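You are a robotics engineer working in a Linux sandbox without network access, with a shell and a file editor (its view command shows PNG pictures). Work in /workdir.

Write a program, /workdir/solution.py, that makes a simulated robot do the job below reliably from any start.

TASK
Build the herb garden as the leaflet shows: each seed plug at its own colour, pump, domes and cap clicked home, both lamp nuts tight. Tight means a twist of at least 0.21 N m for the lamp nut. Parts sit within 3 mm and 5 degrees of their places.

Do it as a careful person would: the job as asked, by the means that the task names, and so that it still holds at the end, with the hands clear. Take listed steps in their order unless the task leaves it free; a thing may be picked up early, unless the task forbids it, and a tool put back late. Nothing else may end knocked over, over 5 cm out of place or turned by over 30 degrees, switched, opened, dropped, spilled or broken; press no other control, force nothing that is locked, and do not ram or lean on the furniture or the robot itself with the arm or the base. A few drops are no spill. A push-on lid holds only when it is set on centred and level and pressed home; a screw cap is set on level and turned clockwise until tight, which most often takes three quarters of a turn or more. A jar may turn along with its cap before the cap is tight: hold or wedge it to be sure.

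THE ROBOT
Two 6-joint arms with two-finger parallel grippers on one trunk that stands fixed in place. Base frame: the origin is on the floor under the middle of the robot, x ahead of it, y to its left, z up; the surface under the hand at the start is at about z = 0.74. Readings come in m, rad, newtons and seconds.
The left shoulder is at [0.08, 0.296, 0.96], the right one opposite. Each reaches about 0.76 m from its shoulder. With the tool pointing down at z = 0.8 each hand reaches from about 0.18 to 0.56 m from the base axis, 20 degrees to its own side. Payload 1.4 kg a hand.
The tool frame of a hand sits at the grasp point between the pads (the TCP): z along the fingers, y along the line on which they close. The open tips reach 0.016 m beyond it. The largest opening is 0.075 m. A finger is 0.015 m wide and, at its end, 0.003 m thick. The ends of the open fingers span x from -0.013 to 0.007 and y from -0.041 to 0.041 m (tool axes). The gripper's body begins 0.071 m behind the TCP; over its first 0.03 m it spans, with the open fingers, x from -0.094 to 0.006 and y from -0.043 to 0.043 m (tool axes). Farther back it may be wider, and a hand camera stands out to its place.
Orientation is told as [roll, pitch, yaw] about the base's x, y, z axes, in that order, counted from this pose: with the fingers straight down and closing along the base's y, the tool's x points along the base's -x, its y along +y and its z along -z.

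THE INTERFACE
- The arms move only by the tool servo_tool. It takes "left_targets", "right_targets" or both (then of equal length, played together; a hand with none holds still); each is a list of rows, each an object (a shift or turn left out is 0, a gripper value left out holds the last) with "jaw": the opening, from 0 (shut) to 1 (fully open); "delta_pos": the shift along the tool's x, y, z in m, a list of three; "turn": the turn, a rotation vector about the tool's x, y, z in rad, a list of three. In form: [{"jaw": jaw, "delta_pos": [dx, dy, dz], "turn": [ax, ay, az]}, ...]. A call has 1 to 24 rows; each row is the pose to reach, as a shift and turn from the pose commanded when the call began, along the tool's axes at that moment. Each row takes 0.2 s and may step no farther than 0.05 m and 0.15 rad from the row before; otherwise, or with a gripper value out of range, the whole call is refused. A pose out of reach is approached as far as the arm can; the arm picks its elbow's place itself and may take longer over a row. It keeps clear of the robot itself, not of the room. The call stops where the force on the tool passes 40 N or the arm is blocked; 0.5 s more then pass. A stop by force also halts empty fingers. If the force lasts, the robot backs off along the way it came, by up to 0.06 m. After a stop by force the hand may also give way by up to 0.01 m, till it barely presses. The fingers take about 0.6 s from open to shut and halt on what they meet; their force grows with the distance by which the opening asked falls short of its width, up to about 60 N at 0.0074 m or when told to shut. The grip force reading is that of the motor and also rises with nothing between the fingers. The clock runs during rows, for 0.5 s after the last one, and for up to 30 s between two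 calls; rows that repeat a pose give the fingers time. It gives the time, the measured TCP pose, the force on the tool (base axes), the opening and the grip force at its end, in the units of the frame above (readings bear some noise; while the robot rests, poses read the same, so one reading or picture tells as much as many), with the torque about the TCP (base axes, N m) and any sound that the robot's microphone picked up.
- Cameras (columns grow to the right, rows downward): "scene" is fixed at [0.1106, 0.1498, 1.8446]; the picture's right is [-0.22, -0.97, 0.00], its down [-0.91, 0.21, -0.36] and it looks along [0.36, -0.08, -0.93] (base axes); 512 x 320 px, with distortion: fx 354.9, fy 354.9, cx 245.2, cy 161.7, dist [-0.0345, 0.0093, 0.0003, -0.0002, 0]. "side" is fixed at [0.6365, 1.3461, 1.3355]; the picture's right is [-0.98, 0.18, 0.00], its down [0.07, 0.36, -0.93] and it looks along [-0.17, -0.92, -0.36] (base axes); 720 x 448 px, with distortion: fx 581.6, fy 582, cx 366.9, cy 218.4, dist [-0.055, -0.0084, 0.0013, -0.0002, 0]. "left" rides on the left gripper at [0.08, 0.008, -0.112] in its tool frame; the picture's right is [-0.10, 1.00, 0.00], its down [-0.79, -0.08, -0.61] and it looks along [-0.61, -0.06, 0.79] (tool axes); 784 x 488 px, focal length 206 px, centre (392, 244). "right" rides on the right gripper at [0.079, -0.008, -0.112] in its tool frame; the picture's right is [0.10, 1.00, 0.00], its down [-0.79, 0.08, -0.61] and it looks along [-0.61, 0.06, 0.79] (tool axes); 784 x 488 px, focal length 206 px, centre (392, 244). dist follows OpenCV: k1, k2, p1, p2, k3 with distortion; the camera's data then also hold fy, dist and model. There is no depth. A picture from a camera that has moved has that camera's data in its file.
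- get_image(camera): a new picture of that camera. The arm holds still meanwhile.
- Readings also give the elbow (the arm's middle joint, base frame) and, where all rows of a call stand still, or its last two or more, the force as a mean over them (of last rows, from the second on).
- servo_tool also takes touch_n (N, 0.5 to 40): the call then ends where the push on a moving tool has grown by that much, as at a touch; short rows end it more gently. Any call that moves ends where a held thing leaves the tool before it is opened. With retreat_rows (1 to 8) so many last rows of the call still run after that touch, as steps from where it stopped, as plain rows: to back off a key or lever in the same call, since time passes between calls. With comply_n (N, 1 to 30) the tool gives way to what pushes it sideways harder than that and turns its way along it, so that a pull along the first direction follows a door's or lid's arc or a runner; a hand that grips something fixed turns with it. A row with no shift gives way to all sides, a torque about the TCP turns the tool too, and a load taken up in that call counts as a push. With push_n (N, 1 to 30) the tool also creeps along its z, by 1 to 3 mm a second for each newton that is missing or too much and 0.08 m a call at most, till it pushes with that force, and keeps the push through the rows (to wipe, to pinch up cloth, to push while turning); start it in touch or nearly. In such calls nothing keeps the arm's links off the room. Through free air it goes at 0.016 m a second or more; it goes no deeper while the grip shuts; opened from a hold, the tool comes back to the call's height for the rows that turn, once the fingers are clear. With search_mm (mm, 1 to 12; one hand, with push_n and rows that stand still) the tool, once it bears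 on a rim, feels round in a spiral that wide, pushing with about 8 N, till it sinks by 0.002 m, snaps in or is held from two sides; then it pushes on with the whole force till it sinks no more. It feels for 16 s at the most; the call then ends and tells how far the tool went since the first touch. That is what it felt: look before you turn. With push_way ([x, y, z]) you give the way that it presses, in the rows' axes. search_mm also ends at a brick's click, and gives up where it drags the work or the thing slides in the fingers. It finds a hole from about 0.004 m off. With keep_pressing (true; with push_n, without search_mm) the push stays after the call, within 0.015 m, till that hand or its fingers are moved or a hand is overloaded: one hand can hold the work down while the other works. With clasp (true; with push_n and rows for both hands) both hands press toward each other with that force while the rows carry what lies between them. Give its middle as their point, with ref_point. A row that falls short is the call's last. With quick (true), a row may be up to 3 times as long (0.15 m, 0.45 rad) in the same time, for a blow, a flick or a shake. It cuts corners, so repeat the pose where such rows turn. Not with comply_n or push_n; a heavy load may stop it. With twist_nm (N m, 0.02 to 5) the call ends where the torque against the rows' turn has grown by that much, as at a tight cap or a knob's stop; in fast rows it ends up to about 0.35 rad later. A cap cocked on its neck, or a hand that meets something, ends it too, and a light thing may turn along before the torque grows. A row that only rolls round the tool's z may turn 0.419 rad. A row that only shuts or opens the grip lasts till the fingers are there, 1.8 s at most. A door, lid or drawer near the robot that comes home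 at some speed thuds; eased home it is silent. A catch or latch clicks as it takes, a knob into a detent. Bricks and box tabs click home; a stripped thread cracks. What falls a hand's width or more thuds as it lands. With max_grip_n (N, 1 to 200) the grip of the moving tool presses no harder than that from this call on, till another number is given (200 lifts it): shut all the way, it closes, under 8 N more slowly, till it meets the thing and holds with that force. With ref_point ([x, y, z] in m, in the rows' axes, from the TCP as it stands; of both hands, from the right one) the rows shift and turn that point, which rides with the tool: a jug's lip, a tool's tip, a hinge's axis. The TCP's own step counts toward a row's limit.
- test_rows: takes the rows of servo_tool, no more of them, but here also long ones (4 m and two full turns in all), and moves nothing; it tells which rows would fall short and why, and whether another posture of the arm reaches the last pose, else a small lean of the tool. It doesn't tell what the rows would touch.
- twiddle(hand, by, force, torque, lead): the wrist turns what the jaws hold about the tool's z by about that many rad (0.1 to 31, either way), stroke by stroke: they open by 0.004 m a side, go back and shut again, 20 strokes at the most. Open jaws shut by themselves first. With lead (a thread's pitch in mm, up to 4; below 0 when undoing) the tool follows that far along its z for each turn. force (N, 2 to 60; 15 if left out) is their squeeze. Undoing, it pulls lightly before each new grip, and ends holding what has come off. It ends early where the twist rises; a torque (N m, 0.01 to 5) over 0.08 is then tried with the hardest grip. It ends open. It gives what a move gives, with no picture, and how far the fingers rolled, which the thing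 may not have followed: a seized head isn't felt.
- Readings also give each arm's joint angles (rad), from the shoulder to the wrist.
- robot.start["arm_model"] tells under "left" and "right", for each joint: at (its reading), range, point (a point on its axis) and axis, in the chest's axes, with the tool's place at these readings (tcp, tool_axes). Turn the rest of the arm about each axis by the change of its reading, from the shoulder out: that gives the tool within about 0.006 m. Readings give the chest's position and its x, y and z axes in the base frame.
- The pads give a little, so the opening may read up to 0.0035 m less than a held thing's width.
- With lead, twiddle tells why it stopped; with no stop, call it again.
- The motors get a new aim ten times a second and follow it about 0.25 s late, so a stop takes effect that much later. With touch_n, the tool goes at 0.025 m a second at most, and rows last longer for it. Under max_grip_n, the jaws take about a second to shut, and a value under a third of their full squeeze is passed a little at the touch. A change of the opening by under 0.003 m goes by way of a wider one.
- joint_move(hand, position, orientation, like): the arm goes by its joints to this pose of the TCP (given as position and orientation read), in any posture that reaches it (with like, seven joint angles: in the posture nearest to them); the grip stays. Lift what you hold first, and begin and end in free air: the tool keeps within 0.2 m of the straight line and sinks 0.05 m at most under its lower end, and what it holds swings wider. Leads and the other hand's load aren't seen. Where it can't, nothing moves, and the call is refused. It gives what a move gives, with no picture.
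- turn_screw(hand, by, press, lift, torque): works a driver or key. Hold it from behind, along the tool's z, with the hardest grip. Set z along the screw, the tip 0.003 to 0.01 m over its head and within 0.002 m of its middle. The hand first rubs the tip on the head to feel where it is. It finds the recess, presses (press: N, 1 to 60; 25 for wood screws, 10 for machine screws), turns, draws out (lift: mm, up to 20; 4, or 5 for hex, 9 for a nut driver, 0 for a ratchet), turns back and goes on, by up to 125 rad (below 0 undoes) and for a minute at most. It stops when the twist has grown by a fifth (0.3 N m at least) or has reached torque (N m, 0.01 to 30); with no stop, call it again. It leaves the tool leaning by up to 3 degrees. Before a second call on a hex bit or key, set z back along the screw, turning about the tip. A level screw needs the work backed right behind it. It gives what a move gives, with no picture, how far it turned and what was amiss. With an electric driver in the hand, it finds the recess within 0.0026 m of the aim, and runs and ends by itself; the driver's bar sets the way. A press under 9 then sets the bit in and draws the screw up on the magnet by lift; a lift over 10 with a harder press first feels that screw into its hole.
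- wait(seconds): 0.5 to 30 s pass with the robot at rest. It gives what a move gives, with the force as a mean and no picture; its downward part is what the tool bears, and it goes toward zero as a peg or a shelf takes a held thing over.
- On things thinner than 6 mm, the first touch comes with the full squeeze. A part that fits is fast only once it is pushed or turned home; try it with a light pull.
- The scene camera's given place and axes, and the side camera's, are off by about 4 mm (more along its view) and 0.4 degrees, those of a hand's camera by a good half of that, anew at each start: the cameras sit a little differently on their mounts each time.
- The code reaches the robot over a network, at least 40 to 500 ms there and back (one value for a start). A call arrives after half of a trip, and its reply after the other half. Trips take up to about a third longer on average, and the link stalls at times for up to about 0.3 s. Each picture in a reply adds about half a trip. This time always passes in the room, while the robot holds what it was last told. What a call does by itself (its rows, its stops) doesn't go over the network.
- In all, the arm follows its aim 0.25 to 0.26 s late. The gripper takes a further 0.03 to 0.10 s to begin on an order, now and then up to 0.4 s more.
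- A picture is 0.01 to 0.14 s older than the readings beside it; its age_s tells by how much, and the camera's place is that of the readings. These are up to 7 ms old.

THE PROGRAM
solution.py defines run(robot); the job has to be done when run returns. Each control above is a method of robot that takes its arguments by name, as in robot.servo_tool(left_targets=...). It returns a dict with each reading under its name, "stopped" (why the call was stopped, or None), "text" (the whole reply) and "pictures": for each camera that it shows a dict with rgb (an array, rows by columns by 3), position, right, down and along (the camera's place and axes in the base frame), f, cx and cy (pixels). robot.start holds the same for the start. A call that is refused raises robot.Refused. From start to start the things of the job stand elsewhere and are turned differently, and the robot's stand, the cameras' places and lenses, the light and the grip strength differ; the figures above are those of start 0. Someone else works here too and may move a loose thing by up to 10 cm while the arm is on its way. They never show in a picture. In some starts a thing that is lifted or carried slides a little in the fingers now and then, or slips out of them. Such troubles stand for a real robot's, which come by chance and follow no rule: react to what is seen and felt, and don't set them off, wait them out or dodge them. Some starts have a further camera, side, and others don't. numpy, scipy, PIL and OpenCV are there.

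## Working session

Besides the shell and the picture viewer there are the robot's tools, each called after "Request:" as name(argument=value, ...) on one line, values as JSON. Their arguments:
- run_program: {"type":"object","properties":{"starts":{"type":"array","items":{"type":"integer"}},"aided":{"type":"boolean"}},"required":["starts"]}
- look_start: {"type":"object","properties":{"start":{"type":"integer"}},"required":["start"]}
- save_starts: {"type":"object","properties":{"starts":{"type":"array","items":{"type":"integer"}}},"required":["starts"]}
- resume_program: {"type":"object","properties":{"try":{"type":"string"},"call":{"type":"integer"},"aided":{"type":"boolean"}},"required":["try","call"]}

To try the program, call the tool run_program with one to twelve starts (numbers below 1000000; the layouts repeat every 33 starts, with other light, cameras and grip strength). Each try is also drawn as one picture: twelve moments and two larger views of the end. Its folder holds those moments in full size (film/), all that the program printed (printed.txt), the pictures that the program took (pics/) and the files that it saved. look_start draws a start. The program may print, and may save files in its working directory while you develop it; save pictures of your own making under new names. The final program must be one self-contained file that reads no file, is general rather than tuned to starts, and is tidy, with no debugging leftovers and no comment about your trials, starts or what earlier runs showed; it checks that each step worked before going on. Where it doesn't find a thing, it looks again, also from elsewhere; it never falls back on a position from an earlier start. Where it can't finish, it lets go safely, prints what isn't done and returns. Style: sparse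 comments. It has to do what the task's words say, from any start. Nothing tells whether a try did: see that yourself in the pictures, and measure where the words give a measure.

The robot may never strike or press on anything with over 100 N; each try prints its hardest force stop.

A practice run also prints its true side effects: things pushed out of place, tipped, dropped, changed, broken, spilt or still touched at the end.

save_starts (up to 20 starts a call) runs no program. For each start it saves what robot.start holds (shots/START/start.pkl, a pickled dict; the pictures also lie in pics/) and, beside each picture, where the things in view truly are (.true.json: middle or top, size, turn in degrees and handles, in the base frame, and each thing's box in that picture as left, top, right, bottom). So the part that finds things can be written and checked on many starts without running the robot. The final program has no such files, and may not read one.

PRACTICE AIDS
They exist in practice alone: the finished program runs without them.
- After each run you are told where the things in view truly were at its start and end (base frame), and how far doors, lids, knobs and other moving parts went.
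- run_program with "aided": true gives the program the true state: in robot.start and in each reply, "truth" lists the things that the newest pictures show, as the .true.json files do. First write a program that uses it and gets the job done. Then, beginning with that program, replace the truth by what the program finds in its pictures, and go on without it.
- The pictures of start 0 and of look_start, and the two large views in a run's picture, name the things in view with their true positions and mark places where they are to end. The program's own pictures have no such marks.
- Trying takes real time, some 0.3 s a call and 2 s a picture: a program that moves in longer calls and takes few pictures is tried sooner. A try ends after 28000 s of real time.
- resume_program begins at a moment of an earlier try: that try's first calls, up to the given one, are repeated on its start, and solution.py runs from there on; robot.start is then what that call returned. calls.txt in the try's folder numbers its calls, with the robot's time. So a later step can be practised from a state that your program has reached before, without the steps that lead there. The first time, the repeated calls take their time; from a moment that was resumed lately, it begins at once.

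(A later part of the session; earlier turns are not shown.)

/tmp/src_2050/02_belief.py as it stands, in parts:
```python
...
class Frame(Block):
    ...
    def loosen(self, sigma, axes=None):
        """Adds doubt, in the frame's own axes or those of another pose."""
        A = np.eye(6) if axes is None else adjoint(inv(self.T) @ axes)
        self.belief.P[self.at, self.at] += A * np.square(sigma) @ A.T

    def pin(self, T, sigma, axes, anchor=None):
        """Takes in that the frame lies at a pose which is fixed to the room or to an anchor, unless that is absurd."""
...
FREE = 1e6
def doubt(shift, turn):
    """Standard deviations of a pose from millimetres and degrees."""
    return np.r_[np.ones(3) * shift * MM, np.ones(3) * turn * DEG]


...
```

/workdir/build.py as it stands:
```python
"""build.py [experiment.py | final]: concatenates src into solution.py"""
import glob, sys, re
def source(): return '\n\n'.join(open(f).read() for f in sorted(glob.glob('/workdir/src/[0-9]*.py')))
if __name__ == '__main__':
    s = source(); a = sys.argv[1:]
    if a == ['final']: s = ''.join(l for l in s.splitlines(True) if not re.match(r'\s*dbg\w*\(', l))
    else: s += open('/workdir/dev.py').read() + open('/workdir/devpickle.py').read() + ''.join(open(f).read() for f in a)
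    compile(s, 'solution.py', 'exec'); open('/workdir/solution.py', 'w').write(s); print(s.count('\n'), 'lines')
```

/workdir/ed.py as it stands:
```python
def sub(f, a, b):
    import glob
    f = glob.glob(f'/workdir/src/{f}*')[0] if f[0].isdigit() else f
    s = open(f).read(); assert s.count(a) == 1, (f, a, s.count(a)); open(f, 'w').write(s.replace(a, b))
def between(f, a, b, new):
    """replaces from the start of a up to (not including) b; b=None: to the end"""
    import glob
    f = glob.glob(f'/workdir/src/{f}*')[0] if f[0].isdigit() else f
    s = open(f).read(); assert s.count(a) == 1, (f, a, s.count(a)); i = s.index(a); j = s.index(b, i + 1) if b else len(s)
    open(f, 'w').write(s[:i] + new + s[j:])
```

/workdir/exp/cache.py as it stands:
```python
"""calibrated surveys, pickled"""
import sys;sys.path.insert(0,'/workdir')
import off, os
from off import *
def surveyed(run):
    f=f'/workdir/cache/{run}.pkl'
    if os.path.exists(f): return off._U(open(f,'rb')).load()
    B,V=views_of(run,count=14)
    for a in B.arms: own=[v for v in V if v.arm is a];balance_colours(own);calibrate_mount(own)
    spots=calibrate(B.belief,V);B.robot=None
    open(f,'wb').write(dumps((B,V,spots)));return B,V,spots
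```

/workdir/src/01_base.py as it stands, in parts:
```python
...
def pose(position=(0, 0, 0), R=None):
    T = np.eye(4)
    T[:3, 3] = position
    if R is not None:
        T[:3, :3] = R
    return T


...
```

```bash
cd /workdir && cat src/07_world.py
```

```text
# ---------------------------------------------------------------- finding things

def tint(rgb):
    total = rgb[..., 0] + rgb[..., 1] + rgb[..., 2] + 20
    return np.log(total), (rgb[..., 0] - rgb[..., 1]) / total, (rgb[..., 1] - rgb[..., 2]) / total


def resemblance(rgb, colour):
    """1 where the colours agree and about 0 for the table's wood."""
    seen, wanted, wood = tint(rgb), tint(np.float32(colour)), tint(np.float32(WOOD))
    hue = (seen[1] - wanted[1]) ** 2 + (seen[2] - wanted[2]) ** 2
    gap = (wood[1] - wanted[1]) ** 2 + (wood[2] - wanted[2]) ** 2
    return np.exp(-hue / np.maximum(0.32 * gap, 0.006) - (seen[0] - wanted[0]) ** 2 / 0.32)


def hollows(view):
    light = tint(np.float32(view.rgb))[0]
    return np.clip(4 * (cv2.blur(light, (31, 31)) - light), 0, 1)


def strangeness(view):
    return 1 - resemblance(view.rgb * view.arm.balance, WOOD)


def glints(view):
    blue = cv2.GaussianBlur(np.log(np.float32(view.rgb[..., 2]) + 20), (0, 0), 1)
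    return np.clip(2 * cv2.morphologyEx(blue, cv2.MORPH_TOPHAT, np.ones((13, 13), np.uint8)), 0, 1)


class Slices:
    """Level maps of the table, each the mean of what the views show at one height."""

    def __init__(self, views, bounds, cell, screens=()):
        self.views, self.corner, self.cell, self.screens = views, bounds[0], cell, screens
        self.size = tuple(int(n) for n in (bounds[1] - bounds[0]) / cell)

    def at(self, height, cue):
        total, count = np.zeros((2, *self.size[::-1]), np.float32)
        for view in self.views:
            C, eye = inv(view.T) @ pose((*self.corner, height)), view.T[:3, 3]
            H = view.lens @ (C[:3, (0, 1, 3)] * (self.cell, self.cell, 1))
            warp = functools.partial(cv2.warpPerspective, M=H, dsize=self.size,
                                     flags=cv2.INTER_LINEAR | cv2.WARP_INVERSE_MAP)
            seen = warp(np.uint8(~view.hidden))
            seen &= np.add.outer(H[2, 1] * np.arange(self.size[1]), H[2, 0] * np.arange(self.size[0])) > -H[2, 2]
            for T, shape in self.screens:
                corners = carry(T, shape.corners)
                if height + 5 * MM < corners[:, 2].max() < eye[2] - 0.02:
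                    stretch = (eye[2] - height) / (eye[2] - np.maximum(corners[:, 2:], height))
                    shadow = (eye[:2] + (corners[:, :2] - eye[:2]) * stretch - self.corner) / self.cell
                    cv2.fillConvexPoly(seen, cv2.convexHull(np.int32(shadow.round())), 0)
            total += seen * (warp(cue(view)) if callable(cue) else resemblance(warp(view.rgb) * view.arm.balance, cue))
            count += seen
        return total / (count + 1)

    def candidates(self, kind, rest, floor):
        """How much a part's marks stand out and at which pose, the likeliest first."""
        shape = SHAPES[kind]
        if kind == 'rack':
            marks = [(0.019, hollows, [Solid(WOOD, pocket) for pocket in shape.solids[0].pockets])]
        elif kind == 'tank':
            marks = [(0.069, WHITE, [Solid(WHITE, shape.solids[0].body)])]
        elif kind == 'stand':
            marks = [(level, glints, shape.solids) for level in (0.157, 0.172)]
        elif kind == 'post':
            marks = [(0.008, strangeness, shape.solids) if tilt_of(rest) > 1 else (0.16, glints, shape.solids)]
        else:
            level = LEVELS[kind] * MM if tilt_of(rest) < 0.1 else carry(rest, shape.centre)[2]
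            marks = [(level, colour, [s for s in shape.solids if s.colour == colour])
                     for colour in dict.fromkeys(s.colour for s in shape.solids)]
        period = SYMMETRY.get(kind, 1) if abs(rest[2, 2]) > 0.99 else 360
        yaws = np.arange(0, period * DEG, 2 * self.cell / shape.radius)
        half = int((shape.radius + 0.015) / self.cell)
        y, x = np.mgrid[-half:half + 1, -half:half + 1] * self.cell
        scores = np.zeros((len(yaws), *self.size[::-1]), np.float32)
        for level, cue, solids in marks:
            points = carry(inv(rest), np.c_[x.ravel(), y.ravel(), np.full(x.size, level)])
            inside = Shape(*solids).distance(points).reshape(x.shape) < 0
            if inside.any():
                gap = self.cell * (cv2.distanceTransform(np.uint8(~inside), cv2.DIST_L2, 5) - 0.5)
                around = (gap > 3 * MM) & (gap < 14 * MM)
                picture = self.at(floor + level, cue)
                kernel = np.float32(inside / inside.sum() - around / around.sum())
                for score, yaw in zip(scores, yaws):
                    turned = cv2.warpAffine(kernel, cv2.getRotationMatrix2D((half, half), -yaw / DEG, 1), kernel.shape)
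                    score += cv2.filter2D(picture, -1, turned)
        best = scores.max(0)
        while best.max() > 0.1:
            row, column = np.unravel_index(best.argmax(), best.shape)
            place = self.corner + np.array([column, row]) * self.cell
            dbg2(kind, place, best.max())
            yield best.max(), pose((*place, floor), rz(yaws[scores[:, row, column].argmax()])) @ rest
            cv2.circle(best, (int(column), int(row)), int(0.022 / self.cell), 0, -1)


LEVELS = {'bar': 15.8, 'deck': 4.6, 'basket': 37, 'dome': 24, 'cap': 15, 'nut': 10, 'pump': 24,
          **dict.fromkeys(HERBS, 54)}


def best_views(views, T, shape, others, number):
    def amount(view):
        return Outline(view, T, shape, view.robot() + others).weight.sum() if view.shows(T, shape) else 0
    return sorted(views, key=amount)[:-number - 1:-1]


def likeness(views, T, shape, others, solids=None):
    """How well the views show a shape's own colours where it would be seen."""
    corners = np.vstack([s.body.corners for s in solids or shape.solids])
    points = carry(T, corners.min(0) + np.ptp(corners, axis=0) * (0.5 + 0.45 * np.tanh(DRAWS[:120, :3])))
    marks = [0]
    for view in views:
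        eye, pixels = view.T[:3, 3], view.pixels(carry(inv(view.T), points))
        _, colour, owner = cast([Posed(T, shape)] + view.robot() + others, eye, unit(points - eye))
        seen = (owner == 0) & view.contains(pixels)
        marks.extend(np.nan_to_num(resemblance(view.colours(pixels[None])[0], colour)[seen], nan=0.8))
    return np.mean(marks)


class Thing(Frame):
    def __init__(self, belief, kind, T, sigma, parent=None):
        super().__init__(belief, T, sigma, parent)
        self.kind, self.shape = kind, SHAPES[kind]

    @property
    def middle(self):
        return carry(self.T, self.shape.centre)

    def denied(self, match, least=SEEN):
        """Whether a view that ought to show it does not."""
        return match.amount > 10 + 1000 * self.shape.radius ** 2 and match.support < least


class World:
    """The things on the table, as far as they are known."""

    def __init__(self, belief, views):
        self.belief = belief
        self.things, self.changed = [], False
        self.lost, self.misgivings, self.expected = set(), [], None
        slices = Slices(views, np.array([(0.1, -0.9), (1.1, 0.9)]), 5 * MM)
        wood = np.argwhere(cv2.medianBlur(slices.at(TABLE, WOOD), 5) > 0.6)[:, ::-1]
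        self.bounds = slices.corner + slices.cell * np.percentile(wood, (0.3, 99.7), axis=0)
        slab = box(*(self.bounds[1] - self.bounds[0]) / MM, -30, -15)
        self.backdrop = Posed(pose((*self.bounds.mean(0), TABLE)), Shape(Solid(WOOD, slab)))

    def all(self, *kinds):
        return [thing for thing in self.things if thing.kind in kinds]

    def the(self, kind):
        if not self.all(kind):
            raise Mishap(f'the {kind} is not to be found')
        return self.all(kind)[0]

    def scene(self, *without):
        return [Posed(thing.T, thing.shape) for thing in self.things if thing not in without] + [self.backdrop]

    def missing(self, kind):
        return max(0, COUNTS.get(kind, 1) - len(self.all(kind)))

    def observe(self, view, thing, least=SEEN):
        match = observe(view, thing.T, thing.jacobian(), thing.shape, self.scene(thing), least)
        if match.surprise > SURPRISING:
            thing.loosen(0.7 * thing.shape.millimetre)
        return match

    def track(self, view, thing):
        """Measures a thing in a view, and seeks it close by if it is not quite where it was."""
        held, shape = isinstance(thing.parent, Arm), thing.shape
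        gain = 0.07 if thing.kind == 'post' else 0.14
        match = self.observe(view, thing, 0.95 - gain)
        if match.support > 0.95 - gain:
            return match
        if thing.parent in self.things:
            self.track(view, thing.parent)
        elif thing.denied(match, 1):
            others, A = self.scene(thing), adjoint(inv(thing.T) @ pose(thing.middle))
            sigmas = [doubt(s, min(12, 0.1 * s / shape.radius)) for s in (2, 4)]
            sigmas += [doubt((1, 1, s), 1) if held else doubt((s, s, 0.5), (0.3, 0.3, min(20, 0.06 * s / shape.radius)))
                       for s in (3, 8)]
            found = max((fit([view], thing.T, shape, A * sigma ** 2 @ A.T, others) for sigma in sigmas),
                        key=lambda found: found.support - (1 if held else 5) * abs((found.T - thing.T)[2, 3]))
            if found.support > max(0.55, match.support + gain):
                dbg('    sought', thing.kind, '%.2f %.2f' % (match.support, found.support), difference(thing.T, found.T) / doubt(1, 1))
                step = difference(thing.T, found.T)
                thing.nudge(step)
                thing.loosen(np.minimum(np.repeat(norm(step.reshape(2, 3), axis=1), 3), 3 * shape.millimetre))
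        return self.observe(view, thing)

    def add(self, kind, T, views):
        shape = SHAPES[kind]
        views = best_views(views, T, shape, self.scene(), 10 if shape.radius > 0.1 else 4)
        sigma, base = np.minimum(doubt(2, (1, 1, 4 * (kind in SYMMETRY))), 1.2 * shape.millimetre), views[0].arm.model.base
        thing = Thing(self.belief, kind, inv(base.T) @ T, sigma, base)
        thing.attach(None)
        for view in views:
            self.observe(view, thing)
        self.things.append(thing)
        return thing

    def floor_under(self, point, *without):
        return max(TABLE, point[2] - cast(self.scene(*without), point, -EZ[None])[0][0])

    def ground(self, thing, floor):
        """Takes in that a part rests on a level floor."""
        T = levelled(thing.kind, thing.T)
        T = raised(T, floor - carry(T, thing.shape.corners)[:, 2].min())
        thing.loosen(thing.shape.millimetre * (0, 0, 0.5, 1, 1, 0))
        return thing.pin(T, doubt((FREE, FREE, 0.2), (0.05, 0.05, FREE)), pose(thing.middle))

    def judge(self, kind, T, views):
        """Refines a candidate and tells how well it explains the views."""
        shape, others = SHAPES[kind], self.scene()
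        views = best_views(views, T, shape, others, 5)
        A = adjoint(inv(T) @ pose(carry(T, shape.centre)))
        turn = (0.3, 0.3, 0.3 / shape.radius)
        if kind not in SYMMETRY and abs(T[2, 2]) > 0.99:
            turn = 0
        for shift, slides in ((9, (0, -0.025, 0.025)), (3, [0]))[int(shape.radius < 0.1):]:
            covariance = A * doubt((shift, shift, 1 if self.things else 6), turn) ** 2 @ A.T
            match = max((fit(views, T @ pose(EX * slide), shape, covariance, others) for slide in slides),
                        key=lambda match: match.support)
            T = match.T
        alike = likeness(views, T, shape, others) * (kind not in HERBS or self.herb_at(views, T) == kind)
        dbg2('   ', kind, match.T[:3, 3], 'support %.2f alike %.2f amount %d' % (match.support, alike, match.amount))
        return match.support * alike * match.amount / (match.amount + 3 + 2500 * shape.radius ** 2), match.T

    def has_room(self, T, shape):
        points = carry(T, shape.centre + 0.7 * (shape.points - shape.centre))
        for thing in self.things:
            local = carry(inv(thing.T), points)
            behind = (local[:, 0] > 0) & (np.abs(local[:, 1]) < thing.shape.high[1] + 0.01)
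            if (behind if thing.kind == 'leaflet' else thing.shape.distance(local) < 0).mean() > 0.15:
                return False
        return True

    def distrust(self, thing, factor):
        self.misgivings.append((thing.kind, thing.T, factor))

    def trust(self, kind, T):
        """Less than 1 where such a thing was believed to be, but did not prove to be so."""
        return np.prod([factor for other, P, factor in self.misgivings
                        if other == kind and norm((P - T)[:3, 3]) < 0.015 and abs(tilt_of(P) - tilt_of(T)) < 0.5])

    def detect(self, views, kinds, least=0.33, tipped=(), heights=(0,)):
        """Adds the missing things of these kinds that the views show at heights over the table."""
        screens = [Posed(t.T, t.shape) for t in self.all('tank', 'leaflet')]
        judged = []
        for kind, height in itertools.product(filter(self.missing, kinds), heights):
            if height and kind not in self.lost:
                continue
            shape, wanted = SHAPES[kind], self.missing(kind)
            slices = Slices(views, self.bounds + [[-0.05], [0.03]], (5 if shape.radius > 0.14 else 2.5) * MM, screens * (height == 0))
            for R in [np.eye(3)] + TIPPED.get(kind, []) * (kind in tipped):
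                free = (c for c in slices.candidates(kind, resting(kind, R), TABLE + height) if self.has_room(c[1], shape))
                sure = 0
                for contrast, T in itertools.islice(free, wanted + (4 if kind in SMALL else 12)):
                    if shape.radius < 0.1:
                        T = raised(T, self.floor_under(carry(T, shape.centre)) - TABLE - height)
                    score, T = self.judge(kind, T, views)
                    score *= 3 * contrast if kind == 'rack' else self.trust(kind, T)
                    judged.append((score, T, kind, height))
                    sure += score > 0.52
                    if sure == wanted:
                        break
        for score, T, kind, height in sorted(judged, key=lambda entry: -entry[0]):
            shape = SHAPES[kind]
            if score > least and self.missing(kind) and self.has_room(T, shape):
                if kind == 'tank':
                    T = T @ pose(R=rz(np.pi * (T[0, 1] < 0)))
                    T = T @ pose(R=rz(np.pi * (likeness(views, T, shape, [], shape.solids[-1:]) < 0.2)))
                thing = self.add(kind, T, views)
                self.ground(thing, TABLE + height if shape.radius > 0.1 else self.floor_under(thing.middle, thing))
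                dbg('found', kind, T[:3, 3], '%.2f' % score, round(tilt_of(T) / DEG))

    def herb_at(self, views, T, *without):
        """The herb whose colour the head of a plug shows best."""
        return max(HERBS, key=lambda herb: likeness(views, T, SHAPES[herb], self.scene(*without), SHAPES[herb].solids[1:]))

    def find_leaflet(self, views, spots):
        """The leaflet is the leaning plane that holds most of the spots high over the table."""
        shape = SHAPES['leaflet']
        spots = spots[(np.abs(spots - (0.85, 0, 0.9)) < (0.2, 0.45, 0.07)).all(1)]
        feet = [(spots @ rz(yaw)) - np.outer(spots[:, 2] - TABLE, EX * 150 / 260) for yaw in np.arange(-20, 21) * DEG]
        k = np.argmin([np.median(np.abs(f[:, 0] - np.median(f[:, 0]))) for f in feet])
        x = np.median(feet[k][:, 0])
        y = np.percentile(feet[k][np.abs(feet[k][:, 0] - x) < 0.01, 1], (1, 99)).mean()
        T = pose(R=rz((k - 20) * DEG)) @ pose((x, y, TABLE))
        match = max((fit(views, T @ pose(EY * y), shape, np.diag(doubt((4, 10, 0), (0, 0, 1)) ** 2), self.scene())
                     for y in (-0.04, -0.02, 0, 0.02, 0.04)), key=lambda match: match.support)
        dbg('leaflet', T[:3, 3], difference(T, match.T), match.support)
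        self.things.append(Thing(self.belief, 'leaflet', match.T, 0))

    def survey(self, views, spots=None):
        for kind in ('deck', 'bar', 'tank'):
            self.detect(views, [kind])
        if self.missing('leaflet'):
            self.find_leaflet(views, spots)
        self.detect(views, ['rack'])
        if self.missing('holder'):
            self.detect(views, ['stand'], 0.45)
        for stand in self.all('stand'):
            self.things.remove(stand)
            self.things.append(Thing(self.belief, 'holder', np.eye(4), 0, stand))
            self.things.extend(Thing(self.belief, 'post', pose(at), doubt(0.4, (0.5, 0.5, 2)), stand) for at in STORED)
        self.detect(views, SMALL, 0.42, self.lost)
        self.detect(views, SMALL, 0.42, {*self.lost, *HERBS})
        self.detect(views, ['post'], 0.45, self.lost)
        self.detect(views, ['post', 'deck'], 0.4, self.lost, [0.069])
        self.detect(views, SMALL, 0.27, {*self.lost, *HERBS}, (0, 0.012, 0.07))

    def lose(self, thing):
        self.things, self.changed = [other for other in self.things if other is not thing], True
        self.lost.add(thing.kind)

    def review(self, views):
        """Checks that the things are still where they were, and seeks those that are not."""
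        for thing in self.all('tank', 'deck', 'bar', 'post', *SMALL):
            if thing.parent not in self.things:
                best = best_views(views, thing.T, thing.shape, self.scene(thing), 3)
                matches = [match for match in (self.track(view, thing) for view in best) if thing.denied(match, 1)]
                gone = matches and np.median([match.support for match in matches]) < SEEN
                doubtful = thing.kind in SMALL and self.trust(thing.kind, thing.T) < 1
                if (gone or doubtful) and not any(other.parent is thing for other in self.things):
                    dbg('gone', thing.kind)
                    self.lose(thing)
        if self.expected and self.missing(self.expected.kind):
            score, T = self.judge(self.expected.kind, self.expected.T, views)
            dbg('in its seat?', score)
            if score > 0.45:
                self.add(self.expected.kind, T, views)
        self.survey(views)
        self.changed = False
```

```bash
cd /workdir && cat src/08_arm.py; cat exp/ab2.py; cat dry.sh; cat exp/fake.py
```

```text
# ---------------------------------------------------------------- arms

class Mishap(Exception):
    """A step did not go as it should."""


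class Arm:
    """One arm: what it was told, what it reads and where its hand truly is."""

    FRICTION = np.array([8.5, 8, 6.5, 7.5, 13, 13]) / 1000
    STIFFNESS = np.array([80, 80, 80, 10, 10, 10])

    def __init__(self, robot, belief, side):
        self.side, self.sign = side, SIDES[side]
        self.model = ArmModel(belief, side)
        self.posture = self.held = None
        self.shut, self.adrift, self.troubles = False, False, []
        self.balance = np.ones(3, np.float32)
        self.drag = np.array([self.FRICTION, self.FRICTION])
        self.aim = self.command = self.angles(robot.start)
        self.read(robot.start)
        picture = robot.get_image(camera=side)['pictures'][side]
        lens = pose(picture['position'], rot(rotvec(np.c_[picture['right'], picture['down'], picture['along']])))
        self.camera = Frame(belief, inv(shoulder(side) @ forward(self.aim)) @ lens, doubt((1.6, 2, 3), 0.22), self)

    def mirrored(self, q):
        """The left arm's joint angles, turned into this arm's."""
        return np.array(q) * (self.sign, 1, 1, 1, self.sign, self.sign)

    def angles(self, reply):
        """The joint readings, made finer by the tool's position, which is told with more digits."""
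        q = reply[self.side + '_joint angles']
        q = self.mirrored([-q[0], q[1], q[3], q[4], q[5] - np.pi / 2, q[6]])
        miss = reply[self.side + '_position'] - (shoulder(self.side) @ forward(q))[:3, 3]
        return q + 0.3 * np.linalg.pinv(levers(q)[:3]) @ miss

    def told(self, q):
        self.command, self.aim = q, q - self.bearing(q)

    def read(self, reply):
        q = self.angles(reply)
        self.width, self.twist = reply[self.side + '_width'], reply[self.side + '_wrist_torque'][2]
        if not self.posture or (q != self.posture.q).any():
            drive = np.clip((self.aim - q) / (0.5 * self.friction(q, 1)), -1, 1)
            drive[4] = np.clip(drive[4] - self.model.weight(q)[4] / 0.06, -1, 1)
            self.posture = Posture(self.model, q, drive, self.posture)
            self.q = q - self.model.backlash.value * drive

    @property
    def T(self):
        return self.posture.T

    def jacobian(self):
        return self.posture.jacobian()

    def levers(self, point):
        return levers(self.posture.angles, carry(inv(self.T), point))

    def predict(self, q):
        return self.model.base.T @ forward(q + self.model.error(q) + self.posture.value)

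    def trunk_gap(self, q):
        """How far the hand is from the space that the robot keeps clear round its trunk."""
        balls = hand_balls(0.06)
        x, y, z = carry(shoulder(self.side) @ forward(q), balls[:, :3]).T
        gaps = np.maximum(np.minimum(np.maximum(x - 0.17, z - 0.865), x - 0.115), np.abs(y) - 0.475)
        return (gaps - balls[:, 3] - 0.01 * (balls[:, 3] > 0)).min()

    def reach(self, T, margin=0.07):
        """Rough joint angles for a pose of the hand, or None."""
        true = inverse(inv(self.model.base.T) @ T)
        q = None if true is None else true - self.model.offset.value
        if joint_margin(q) >= margin and (T[0, 3] > 0.38 or self.trunk_gap(q) > 0.1 * margin - 0.005):
            return q
        return None

    def solve(self, T):
        q = self.reach(T, 0)
        if q is None:
            raise Mishap('a pose is out of reach')
        true = q + self.model.offset.value - self.posture.value
        for _ in range(4):
            q = true - self.model.error(q)
        return q

    def line(self, T, step=0.012, turn=0.08):
        """Joint angles along the straight way to a pose."""
        start = self.T
        twist = difference(start, T)
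        count = int(max(norm(twist[:3]) / step, norm(twist[3:]) / turn)) + 1
        return [self.solve(start @ small(twist * (k + 1) / count)) for k in range(count)]

    def friction(self, q, way):
        """How far each joint stays behind its aim when it goes one way or the other."""
        return way * (np.where(way > 0, *self.drag) + 0.1 * np.abs(self.model.weight(q)) / self.STIFFNESS)

    def learn(self, way):
        """Corrects the friction by where the joints stopped."""
        excess = np.clip(way * (self.aim - self.q - self.friction(self.q, way)), -0.012, 0.012)
        self.drag = np.clip(self.drag + 0.25 * excess * [way > 0, way < 0], 0, 0.022)

    def lead(self, way):
        """Aims that run ahead of a way by as much as friction holds each joint back."""
        strain, aims = (self.aim - self.q) / self.friction(self.q, 1), []
        for before, q in zip([self.q] + way, way):
            strain = np.clip(0.4 * np.clip(strain, -1, 1) + (q - before) / 0.002, -1, 1)
            aims.append(q + self.friction(q, strain))
        return aims

    def bearing(self, q):
        """What has to be added to an aim to bear the load."""
        return WEIGHTS.get(self.held and self.held.kind, 0) * levers(q)[2] / self.STIFFNESS

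    def pushing(self, q, force, point):
        """The aim at which the arm, held at q, pushes through a point of the room."""
        give = force @ levers(q + self.model.offset.value, carry(inv(self.predict(q)), point))[:3] / self.STIFFNESS
        return q + give + self.friction(q, np.clip(give / 0.02, -1, 1)) * (0, 1, 1, 0, 0, 0)


def rows_needed(start, end, shift, turn):
    for count in itertools.count(max(1, int(np.abs(end - start).max() / turn / 2))):
        poses = [forward(q) for q in np.linspace(start, end, count + 1)]
        steps = np.array([difference(a, b) for a, b in zip(poses, poses[1:])])
        if norm(steps[:, :3], axis=1).max() <= shift and norm(steps[:, 3:], axis=1).max() <= turn:
            return count


def sweep(*corners):
    """Joint angles from the first corner through the others, a row apart and slower toward the end."""
    way = [q for a, b in zip(corners, corners[1:]) for q in np.linspace(a, b, rows_needed(a, b, 0.035, 0.12), False)]
    return way[1:] + [way[-1] + share * (corners[-1] - way[-1]) for share in (0.65, 0.93, 1)]


def settling(way):
    """Rows to stand still after a way: a nearly stretched arm is slow to come to rest."""
    delay = 7 / (np.array(way)[::-1, 2] - STRAIGHT)
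    return max(1, int((np.abs(delay - delay[0]) - np.arange(len(way))).max()) - 1)


class Body:
    """Both arms and the calls that drive them."""

    def __init__(self, robot):
        self.robot = robot
        self.belief, self.sounds = Belief(), ''
        self.arms = self.left, self.right = [Arm(robot, self.belief, side) for side in SIDES]

    def play(self, ways, width=None, **options):
        """Sends the arms through their aims, side by side. Tells whether they got to the end."""
        jaw = {} if width is None else {'jaw': float(np.clip(width / OPEN, 0, 1))}
        ways = {arm: [q + arm.bearing(q) for q in way] for arm, way in ways.items()}
        for arm in ways if jaw else ():
            arm.shut = width == 0
        rows, pace = [np.array([arm.command for arm in ways])], 3 if options.get('quick') else 1
        for k in range(max(map(len, ways.values()))):
            aims = np.clip([way[min(k, len(way) - 1)] for way in ways.values()], JOINT_LOW - 0.03, JOINT_HIGH + 0.03)
            count = max(rows_needed(a, b, 0.049 * pace, 0.148 * pace) for a, b in zip(rows[-1], aims))
            rows.extend(np.linspace(rows[-1], aims, count + 1)[1:])
        for first in range(1, len(rows), 24):
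            part = dict(zip(ways, np.swapaxes(rows[first:first + 24], 0, 1)))
            for arm, aims in part.items():
                steps = [difference(forward(arm.command), forward(q)).round(7).tolist() for q in aims]
                options[arm.side + '_targets'] = [dict(delta_pos=step[:3], turn=step[3:], **jaw) for step in steps]
            reply = self.robot.servo_tool(**options)
            self.sounds += reply['text'].partition('heard:')[2]
            dbg_reply(reply)
            halted = [arm for arm in self.arms if reply['stopped'] or f'{arm.side} hand out of reach' in reply['text']]
            for arm in self.arms:
                arm.adrift |= arm in halted
                if arm in halted or arm in ways:
                    arm.told(arm.angles(reply) if arm in halted else part[arm][-1])
                arm.read(reply)
            for arm in self.arms:
                if arm.adrift:
                    self.stand_still(arm, reply)
            if halted:
                return False
        return True

    def stand_still(self, arm, reply):
        """After a stop an arm's commanded pose is not quite known; this makes it the one that the arm reads."""
        with contextlib.suppress(self.robot.Refused):
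            rested = self.robot.joint_move(hand=arm.side, position=reply[arm.side + '_position'],
                                           orientation=reply[arm.side + '_orientation'],
                                           like=reply[arm.side + '_joint angles'])
            arm.told(arm.angles(reply))
            arm.read(rested)
            arm.adrift = bool(rested['stopped'])
            dbg('    resynced', arm.side, rested['stopped'])

    def other(self, arm):
        return self.left if arm is self.right else self.right

    def picture(self, arm):
        return View(arm, self.other(arm), self.robot.get_image(camera=arm.side)['pictures'][arm.side])

def main(robot):
    global leaflet, _CAP
    _CAP = 1400
    start = int(os.getcwd().split('start')[-1]); mode = 'AB'[start // 33 % 2]
    steps = list(leaflet()); k = [s.name for s in steps].index('post 1')
    steps = steps[:1] + steps[k:] if mode == 'A' else steps[:k]
    leaflet = lambda: steps
    G = Gardener(robot); G.build()
    if mode == 'A':
        nut = G.done['nut 2']; arm = G.nearer(nut.T); grips = G.swing(arm, nut)[8:15]
        G.go({arm: arm.solve(raised(pose(nut.T[:3, 3]) @ grips[0], 0.025))}, 0.055)
        for squeeze in (5, 8, 11, 15, 20, 26, 34, 45, 60):
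            G.gap_under(arm, nut); centre = pose(nut.T[:3, 3])
            G.approach({arm: centre @ grips[0]}, 2.5 * MM, 2 * MM); G.jaws([arm], 0, max_grip_n=squeeze)
            way = arm.lead([arm.solve(raised(centre @ g, -MM)) for g in grips]); tw = []
            for q in way[1:]: G.play({arm: [q]}); tw.append(arm.twist)
            dbg('EXP', squeeze, tw, 'bar yaw %.1f' % (yaw_of(G.world.the('bar').T) / DEG))
            G.jaws([arm], 0.055); G.follow({arm: [arm.solve(raised(centre @ g, 5 * MM)) for g in grips[::-1]]})
        G.rise([arm], 0.03)
    G.withdraw(G.arms)
#!/bin/bash
cat ${1:-exp/layouts.txt} | xargs -P2 -n3 timeout 400 python exp/fake.py 2>&1 | sed -E 's/basket/bk/g; s/basil|thyme|dill|chive/pl/g; s/dome/do/g; s/0[0-9][0-9]_start//; s/ T-?[0-5]\b//g' > /tmp/fake.txt
grep -A1 -E "MISHAP|Error" /tmp/fake.txt | cut -c1-300
awk '/ sim /{n=0;t="";for(i=1;i<=NF;i++){if($i=="v")n++;if($i~/^T/)t=t" "$(i-1)$i;if($i~/:[lr](4[48]|5[258]|6[02])$/)t=t" "$i};printf "%s c%s v%d%s; ",$1,$5,n,t}' /tmp/fake.txt
"""dry run of the plans with a perfect robot and no pictures"""
import sys;sys.path[:0]=['/workdir','/workdir/exp']
import off
from off import *
from cache import surveyed
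class Fake(Gardener):
    t=0
    def play(s,ways,width=None,**o):
        s.t+=0.9+0.2*max(map(len,ways.values()))
        for a,w in ways.items():
            a.q=a.aim=w[-1];a.posture=Posture(a.model,a.q,np.zeros(6),a.posture)
            if width is not None: a.width=width or s.want
        s.sounds+='snap';return True
    def gap_under(s,a,n): return 0
    def stroke(s,a,n,g,q): off.dbg('swing',len(g));super().stroke(a,n,g,q);return 1
    def grasp(s,t,*h): s.want=h[0].width;super().grasp(t,*h)
    def look(s,arm,*things): s.t+=0.5;return [Match(t.T,1,100) for t in things]
    def survey(s): pass
    def resurvey(s,*a): s.world.changed=False;off.dbg('swing','RESURVEY')
    def picture(s,a): pass
    def let_go(s): raise
Arm.lead=lambda s,w:list(w);Arm.friction=lambda s,q,w:w*1e-9;Arm.pushing=lambda s,q,f,p:q
def fake(run):
    f=f'/workdir/cache/w{run}.pkl'
    if run>'027' and os.path.exists(f'/workdir/runs/{run}/state_survey.pkl'): G=load_state(run,'survey')
    else:
        if not os.path.exists(f):
            G,V,spots=surveyed(run);G.world=World(G.belief,V);G.world.survey(V,spots);open(f,'wb').write(dumps(G))
        G=off._U(open(f,'rb')).load()
    G.__class__=Fake;G.done={};G.world.changed=False;G.sounds=''
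    G.world.lost,G.world.misgivings,G.world.expected=set(),[],None
    for a in G.arms: a.drag=np.array([a.FRICTION]*2);a.adrift=False
    return G
if __name__=='__main__':
  v='-v' in sys.argv
  for run in [a for a in sys.argv[1:] if a!='-v']:
    log=[];off.dbg=lambda *a:(log.append(a),v and print(*a));off.fit=fit;G=fake(run);t0=time.process_time();off.fit=lambda v,T,*a:Match(raised(T,0.005),1)
    try: G.build()
    except Mishap as e:
        import traceback;print('MISHAP',e,[f'{f.name}:{f.lineno}' for f in traceback.extract_tb(e.__traceback__)][1:])
    print(run,'sim %.0f cpu %.0f'%(G.t,time.process_time()-t0),*[l[1][:2] for l in log if l[0]=='tank goal'],' '.join({'pick':lambda:f'{l[1]}:{l[2][0]}{l[4]}','set down':lambda:'v','swing':lambda:f's{l[1]}','end holds':lambda:str(l[1]),'tight route':lambda:'T%.0f'%(l[1]*1000)}.get(l[0])() for l in log if l[0] in('swing','end holds','pick','set down','tight route')))
```

```bash
cd /workdir && sed -n 1,110p src/02_belief.py; cat src/04_parts.py
```

```text
# ---------------------------------------------------------------- estimation

class Belief:
    """One Gaussian over the arms' errors, the camera mounts and the poses of all things."""

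    SLOTS = 80

    def __init__(self):
        self.size = 6 * self.SLOTS
        self.P = np.zeros((self.size, self.size))
        self.blocks = weakref.WeakValueDictionary()

    def enrol(self, block):
        slot = next(k for k in range(self.SLOTS) if k not in self.blocks)
        self.blocks[slot] = block
        return slice(6 * slot, 6 * slot + 6)

    def shift(self, step):
        for block in self.blocks.values():
            block.nudge(step[block.at])

    def spread(self, J):
        used = J.any(axis=0)
        return J[:, used] @ self.P[np.ix_(used, used)] @ J[:, used].T

    def gain(self, J, information):
        PJ = self.P @ J.T
        return PJ @ inv(np.eye(len(J)) + information @ J @ PJ), PJ

    def update(self, J, information, pull):
        """Takes in a measurement of J @ state, given in information form."""
        K, PJ = self.gain(J, information)
        change = K @ information @ PJ.T
        self.P -= (change + change.T) / 2
        self.shift(K @ pull)

    def derive(self, block, F, sigma):
        """Makes a block's error F @ state plus fresh noise."""
        rows = F @ self.P
        own = rows @ F.T + np.diag(np.square(sigma) * np.ones(6))
        self.P[block.at] = rows
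        self.P[:, block.at] = rows.T
        self.P[block.at, block.at] = own


class Block:
    """Six uncertain numbers."""

    def __init__(self, belief, sigma, value=(0,) * 6):
        self.belief = belief
        self.at = belief.enrol(self)
        self.value = np.array(value, float)
        self.forget(sigma)

    def forget(self, sigma):
        P = self.belief.P
        P[self.at] = P[:, self.at] = 0
        P[self.at, self.at] = np.diag(np.square(sigma) * np.ones(6))

    def nudge(self, step):
        self.value += step


class Frame(Block):
    """An uncertain pose on a parent frame, or in the room."""

    def __init__(self, belief, T, sigma, parent=None):
        super().__init__(belief, sigma)
        self.local, self.parent = T, parent

    def nudge(self, step):
        self.local = self.local @ small(step)

    @property
    def T(self):
        return self.parent.T @ self.local if self.parent else self.local

    def jacobian(self, parent=None):
        """How the state moves this frame, as a twist in the room's axes."""
        parent = parent or self.parent
        J = parent.jacobian() if parent else np.zeros((6, self.belief.size))
        J[:, self.at] += adjoint(parent.T @ self.local if parent else self.local)
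        return J

    def attach(self, parent):
        T = self.T
        F = adjoint(inv(T)) @ (self.jacobian() - (parent.jacobian() if parent else 0))
        self.belief.derive(self, F, 0)
        self.parent, self.local = parent, inv(parent.T) @ T if parent else T

    def loosen(self, sigma, axes=None):
        """Adds doubt, in the frame's own axes or those of another pose."""
        A = np.eye(6) if axes is None else adjoint(inv(self.T) @ axes)
        self.belief.P[self.at, self.at] += A * np.square(sigma) @ A.T

    def pin(self, T, sigma, axes, anchor=None):
        """Takes in that the frame lies at a pose which is fixed to the room or to an anchor, unless that is absurd."""
        J = adjoint(inv(axes)) @ (self.jacobian() - (anchor.jacobian() if anchor else 0))
        information, miss = np.diag(sigma ** -2), difference(axes, T @ inv(self.T) @ axes)
        likely = miss @ np.linalg.solve(self.belief.spread(J) + np.diag(sigma ** 2), miss) < 30
        if likely:
            self.belief.update(J, information, information @ miss)
        dbg2('pin', likely, miss / doubt(1, 1))
        return likely


FREE = 1e6


def doubt(shift, turn):
# ---------------------------------------------------------------- the kit and the hands (mm)

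WOOD, WHITE, DARK, TEAL = (130, 99, 66), (180, 179, 173), (55, 55, 54), (62, 142, 138)
GLASS, SOIL, MIRROR = (132, 146, 144), (58, 48, 42), (np.nan,) * 3
HERBS = {'basil': ((62, 124, 66), -118), 'thyme': ((102, 72, 138), -58),
         'dill': ((185, 152, 42), 58), 'chive': ((160, 54, 50), 118)}
POST_X = 166
STORED = np.array([(-42, 0, 8), (42, 0, 8)]) * MM
# A finger in sections: z, x of its back edge, and y of its inner and outer face.
FINGER = np.array([(16, -3.7, 0, 2.6), (-10, -26.6, 0.8, 7.0), (-50, -62, 2.7, 23.2), (-63, -92, 3, 28)])
OPEN = 0.075


@functools.lru_cache(maxsize=200)
def hand(width):
    """The gripper at an opening, in the tool's axes; of its edges only the outline is kept."""
    solids = [Solid(DARK, Polytope(list(itertools.product((-94, 7), (-43, 43), (-87, -56))), [])),
              Solid(DARK, Round(-215, -86, 57, x=-44))]
    for s, k in itertools.product((-1, 1), range(3)):
        corners = [(x, s * (y + width / MM / 2), z) for z, back, inner, outer in FINGER[k:k + 2]
                   for x in (back, 6.6) for y in (inner, outer)]
        solids.append(Solid(DARK, Polytope(corners, [(0, 4), (3, 7)] if k < 2 else [])))
    return Shape(*solids)


@functools.lru_cache(maxsize=200)
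def hand_balls(width):
    """Centres and radii of balls that cover the fingers, the gripper's body and its camera."""
    balls = [(86.5, y, -120.7, 14.5) for y in (-11, 11)] + [(x, 0, -120, 11) for x in (10, 28, 46, 64)]
    balls += [(-44, 0, z, 40) for z in (-120, -155, -190)]
    balls += [(x, y, z, 6) for x in np.linspace(-91, 4, 7) for y in np.linspace(-40, 40, 6) for z in (-60, -84)]
    for z in (16, 11, 5, -2, -10, -19, -29, -40, -52):
        back, inner, outer = (np.interp(z, FINGER[::-1, 0], FINGER[::-1, k]) for k in (1, 2, 3))
        balls += [(x, s * (y + width / MM / 2), z, 0) for x in np.linspace(back, 6.6, 3 if z > 0 else 5)
                  for y in (inner, outer) for s in (-1, 1)]
    return np.array(balls) * MM


def kit():
    bore, filler, ends = Round(30, 48.9, 27), Round(0, 22.8, 20.4), (-POST_X, POST_X)
    shapes = {
        'tank': Shape(Solid(WHITE, box(368, 119.8, 0, 69.4), [box(294, 107.6, 62, 69.4), box(294, 98, 7, 62)]
                            + [box(17, 17, 40, 69.4, x) for x in ends]),
                      Solid(TEAL, box(46, 38, 7, 13), [box(41.6, 33.6, 7, 13), box(13, 38, 7, 13)]),
                      Solid(TEAL, box(100, 0.2, 20.8, 51, y=-60))),
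        'deck': Shape(Solid(DARK, box(291.6, 106, 0, 4.5), [Round(0, 4.5, 31, x=x) for _, x in HERBS.values()]
                            + [filler]),
                      Solid(DARK, Round(4.5, 22.8, 26.6), [filler]),
                      *[Solid(colour, box(48.4, 21.6, 4.5, 4.8, x, -37.4)) for colour, x in HERBS.values()]),
        'basket': Shape(*[Solid(WHITE, Round(*ring), [bore]) for ring in (
            (0, 35.8, 24.5, 30.4), (35.8, 38.8, 42.25), (38.8, 47, 33), (47, 48.9, 33, 31.7))], smooth=True),
        'dome': Shape(Solid(GLASS, Round(0, 28.6, 39.8)), Solid(GLASS, Round(28.6, 33.6, 39.8, 33.8))),
        'cap': Shape(Solid(TEAL, Round(0, 17.9, 35.4)), Solid(TEAL, Round(17.9, 20.8, 35.4, 31.5))),
        'nut': Shape(Solid(DARK, Round(0, 11.4, 30.6)), Solid(DARK, Round(11.4, 15.1, 30.6, 26))),
        'pump': Shape(Solid(DARK, box(39.7, 31.7, 0, 27.6)), Solid(DARK, Round(27.6, 35.5, 7.2))),
        'bar': Shape(Solid(WHITE, box(368, 48, 0, 15.7), [Round(0, 15.7, 10, x=x) for x in ends]),
                     Solid(TEAL, box(279.4, 15.6, 15.7, 15.9))),
        'post': Shape(Solid(MIRROR, box(15.8, 15.8, 0, 149.7)), Solid(MIRROR, Round(149.7, 174.5, 7.4))),
        'rack': Shape(Solid(WOOD, box(251, 52, 6, 19.5), [Round(6, 19.5, 23.4, x=x) for x in (-90, -30, 30, 90)]),
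                      Solid(WOOD, box(320, 52, 0, 6))),
        'holder': Shape(Solid(WOOD, box(150, 50, 0, 8)),
                        *[Solid(WOOD, box(30, 30, 8, 29, x), [box(18.4, 18.4, 8, 29, x)]) for x in (-42, 42)]),
        'leaflet': Shape(Solid(WHITE, Polytope([(x + d, y, z) for x, z in ((0, 0), (150, 260))
                                                for d in (0, 3) for y in (-210, 210)]))),
    }
    shapes['stand'] = Shape(*shapes['holder'].solids, *[Solid(MIRROR, body) for x in (-42, 42) for body in (
        box(15.8, 15.8, 8, 157.7, x), Round(157.7, 182.5, 7.4, x=x))])
    for herb, (colour, _) in HERBS.items():
        shapes[herb] = Shape(Solid(SOIL, Round(0, 41.3, 18.7, 24)), Solid(colour, Round(41.3, 59, 24)))
    return shapes


SHAPES = kit()
SMALL = ('basket', 'dome', 'cap', 'nut', 'pump', *HERBS)
KINDS = ('tank', 'deck', 'bar', 'post', 'rack', *SMALL)
COUNTS = {'basket': 4, 'dome': 4, 'post': 2, 'nut': 2}
WEIGHTS = {'deck': 1.7, 'pump': 0.6, 'post': 1.0, 'bar': 1.2}
# The turn about its own z after which a part looks the same; round parts are not listed.
SYMMETRY = {'tank': 360, 'deck': 360, 'leaflet': 360, 'bar': 180, 'pump': 180, 'rack': 180, 'holder': 180,
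            'stand': 180, 'post': 90}
# The turns from upright in which a part comes to rest once it has tipped over.
TIPPED = {**dict.fromkeys(HERBS, [ry(86.4 * DEG)]), **dict.fromkeys(('dome', 'cap', 'nut', 'post'), [ry(90 * DEG)]),
          'basket': [ry(76 * DEG)], 'pump': [ry(90 * DEG), rx(90 * DEG)]}


def resting(kind, R):
    """A part's pose on the plane z = 0, turned by R, with its middle over the origin."""
    shape = SHAPES[kind]
    return pose((*-(R @ shape.centre)[:2], -(shape.corners @ R[2]).min()), R)


def levelled(kind, T):
    """The nearest pose in which a part lies still on a level floor."""
    ups = [R[2] for R in [np.eye(3)] + TIPPED.get(kind, [])]
    if kind not in SYMMETRY:
        ups = [np.r_[unit(T[2, :2]) * norm(up[:2]), up[2]] for up in ups]
    up = max(ups, key=lambda up: up @ T[2, :3])
    middle = pose(carry(T, SHAPES[kind].centre))
    return middle @ pose(R=rot(cross(T[:3, :3] @ up, EZ))) @ inv(middle) @ T
```

```bash
cd /workdir && python - <<'E'
from ed import *
sub('07',"""        thing.loosen(thing.shape.millimetre * (0, 0, 0.5, 1, 1, 0))
        return thing.pin(T, doubt((FREE, FREE, 0.2), (0.05, 0.05, FREE)), pose(thing.middle))
""","""        for slack in (1, 8)[:1 + (thing.shape.radius > 0.1)]:
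            thing.loosen(slack * thing.shape.millimetre * (0, 0, 0.5, 1, 1, 0))
            if thing.pin(T, doubt((FREE, FREE, 0.2), (0.05, 0.05, FREE)), pose(thing.middle)):
                break
""")
E
grep -n "ground(" src/*.py; python build.py >/dev/null; timeout 300 python exp/top.py 024_start111; timeout 200 python exp/fake.py -v 024_start111 | tail -12
```

```text
src/07_world.py:203:    def ground(self, thing, floor):
src/07_world.py:274:                self.ground(thing, TABLE + height if shape.radius > 0.1 else self.floor_under(thing.middle, thing))
src/11_hands.py:162:        self.world.ground(thing, carry(T, thing.shape.corners)[:, 2].min())
024_start111 there is no free way for the arm
  approach [ 0. -0.  0.] [-0.  0.  0.]
  line up seen [ 0.0109 -0.0067] turn 0.00 tilt [-0.  0.] height 7.2
  line up seen [0.0877 0.004 ] turn 0.00 tilt [-0.  0.] height 7.2
  sunk 7.6
studs [25.8 25.8]
bar [ 0. -0.  0.  0.  0.  0.]
  in seat [ 125.6946  -96.318  -211.    ] [-0. -0.]
pick nut left lean 10 cost 9.2 [ 0.31 -0.01  0.74]
tight route -0.03532311397102254 99
MISHAP nut 1 there is no free way for the arm
MISHAP there is no free way for the arm ['build:375', 'build:367', 'fit:319', 'pick:107', 'grasp:16', 'grasp:80', 'go:132', 'route:114']
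024_start111 sim 745 cpu 14 [ 0.41 -0.04] [10, 10] basil:r10 v pump:r10 v cap:l10 v nut:r10 v nut:l10 v pump:r10 deck:l10 T-2 basket:l10 basket:l10 basket:l30 basket:l30 basil:l10 thyme:r10 dill:r30 chive:r10 dome:r20 dome:r10 dome:r10 dome:r40 v dome:r10 cap:l10 T-2 post:r10 T-0 v post:l20 post:r20 [10, -10] nut:l10 T-35
```

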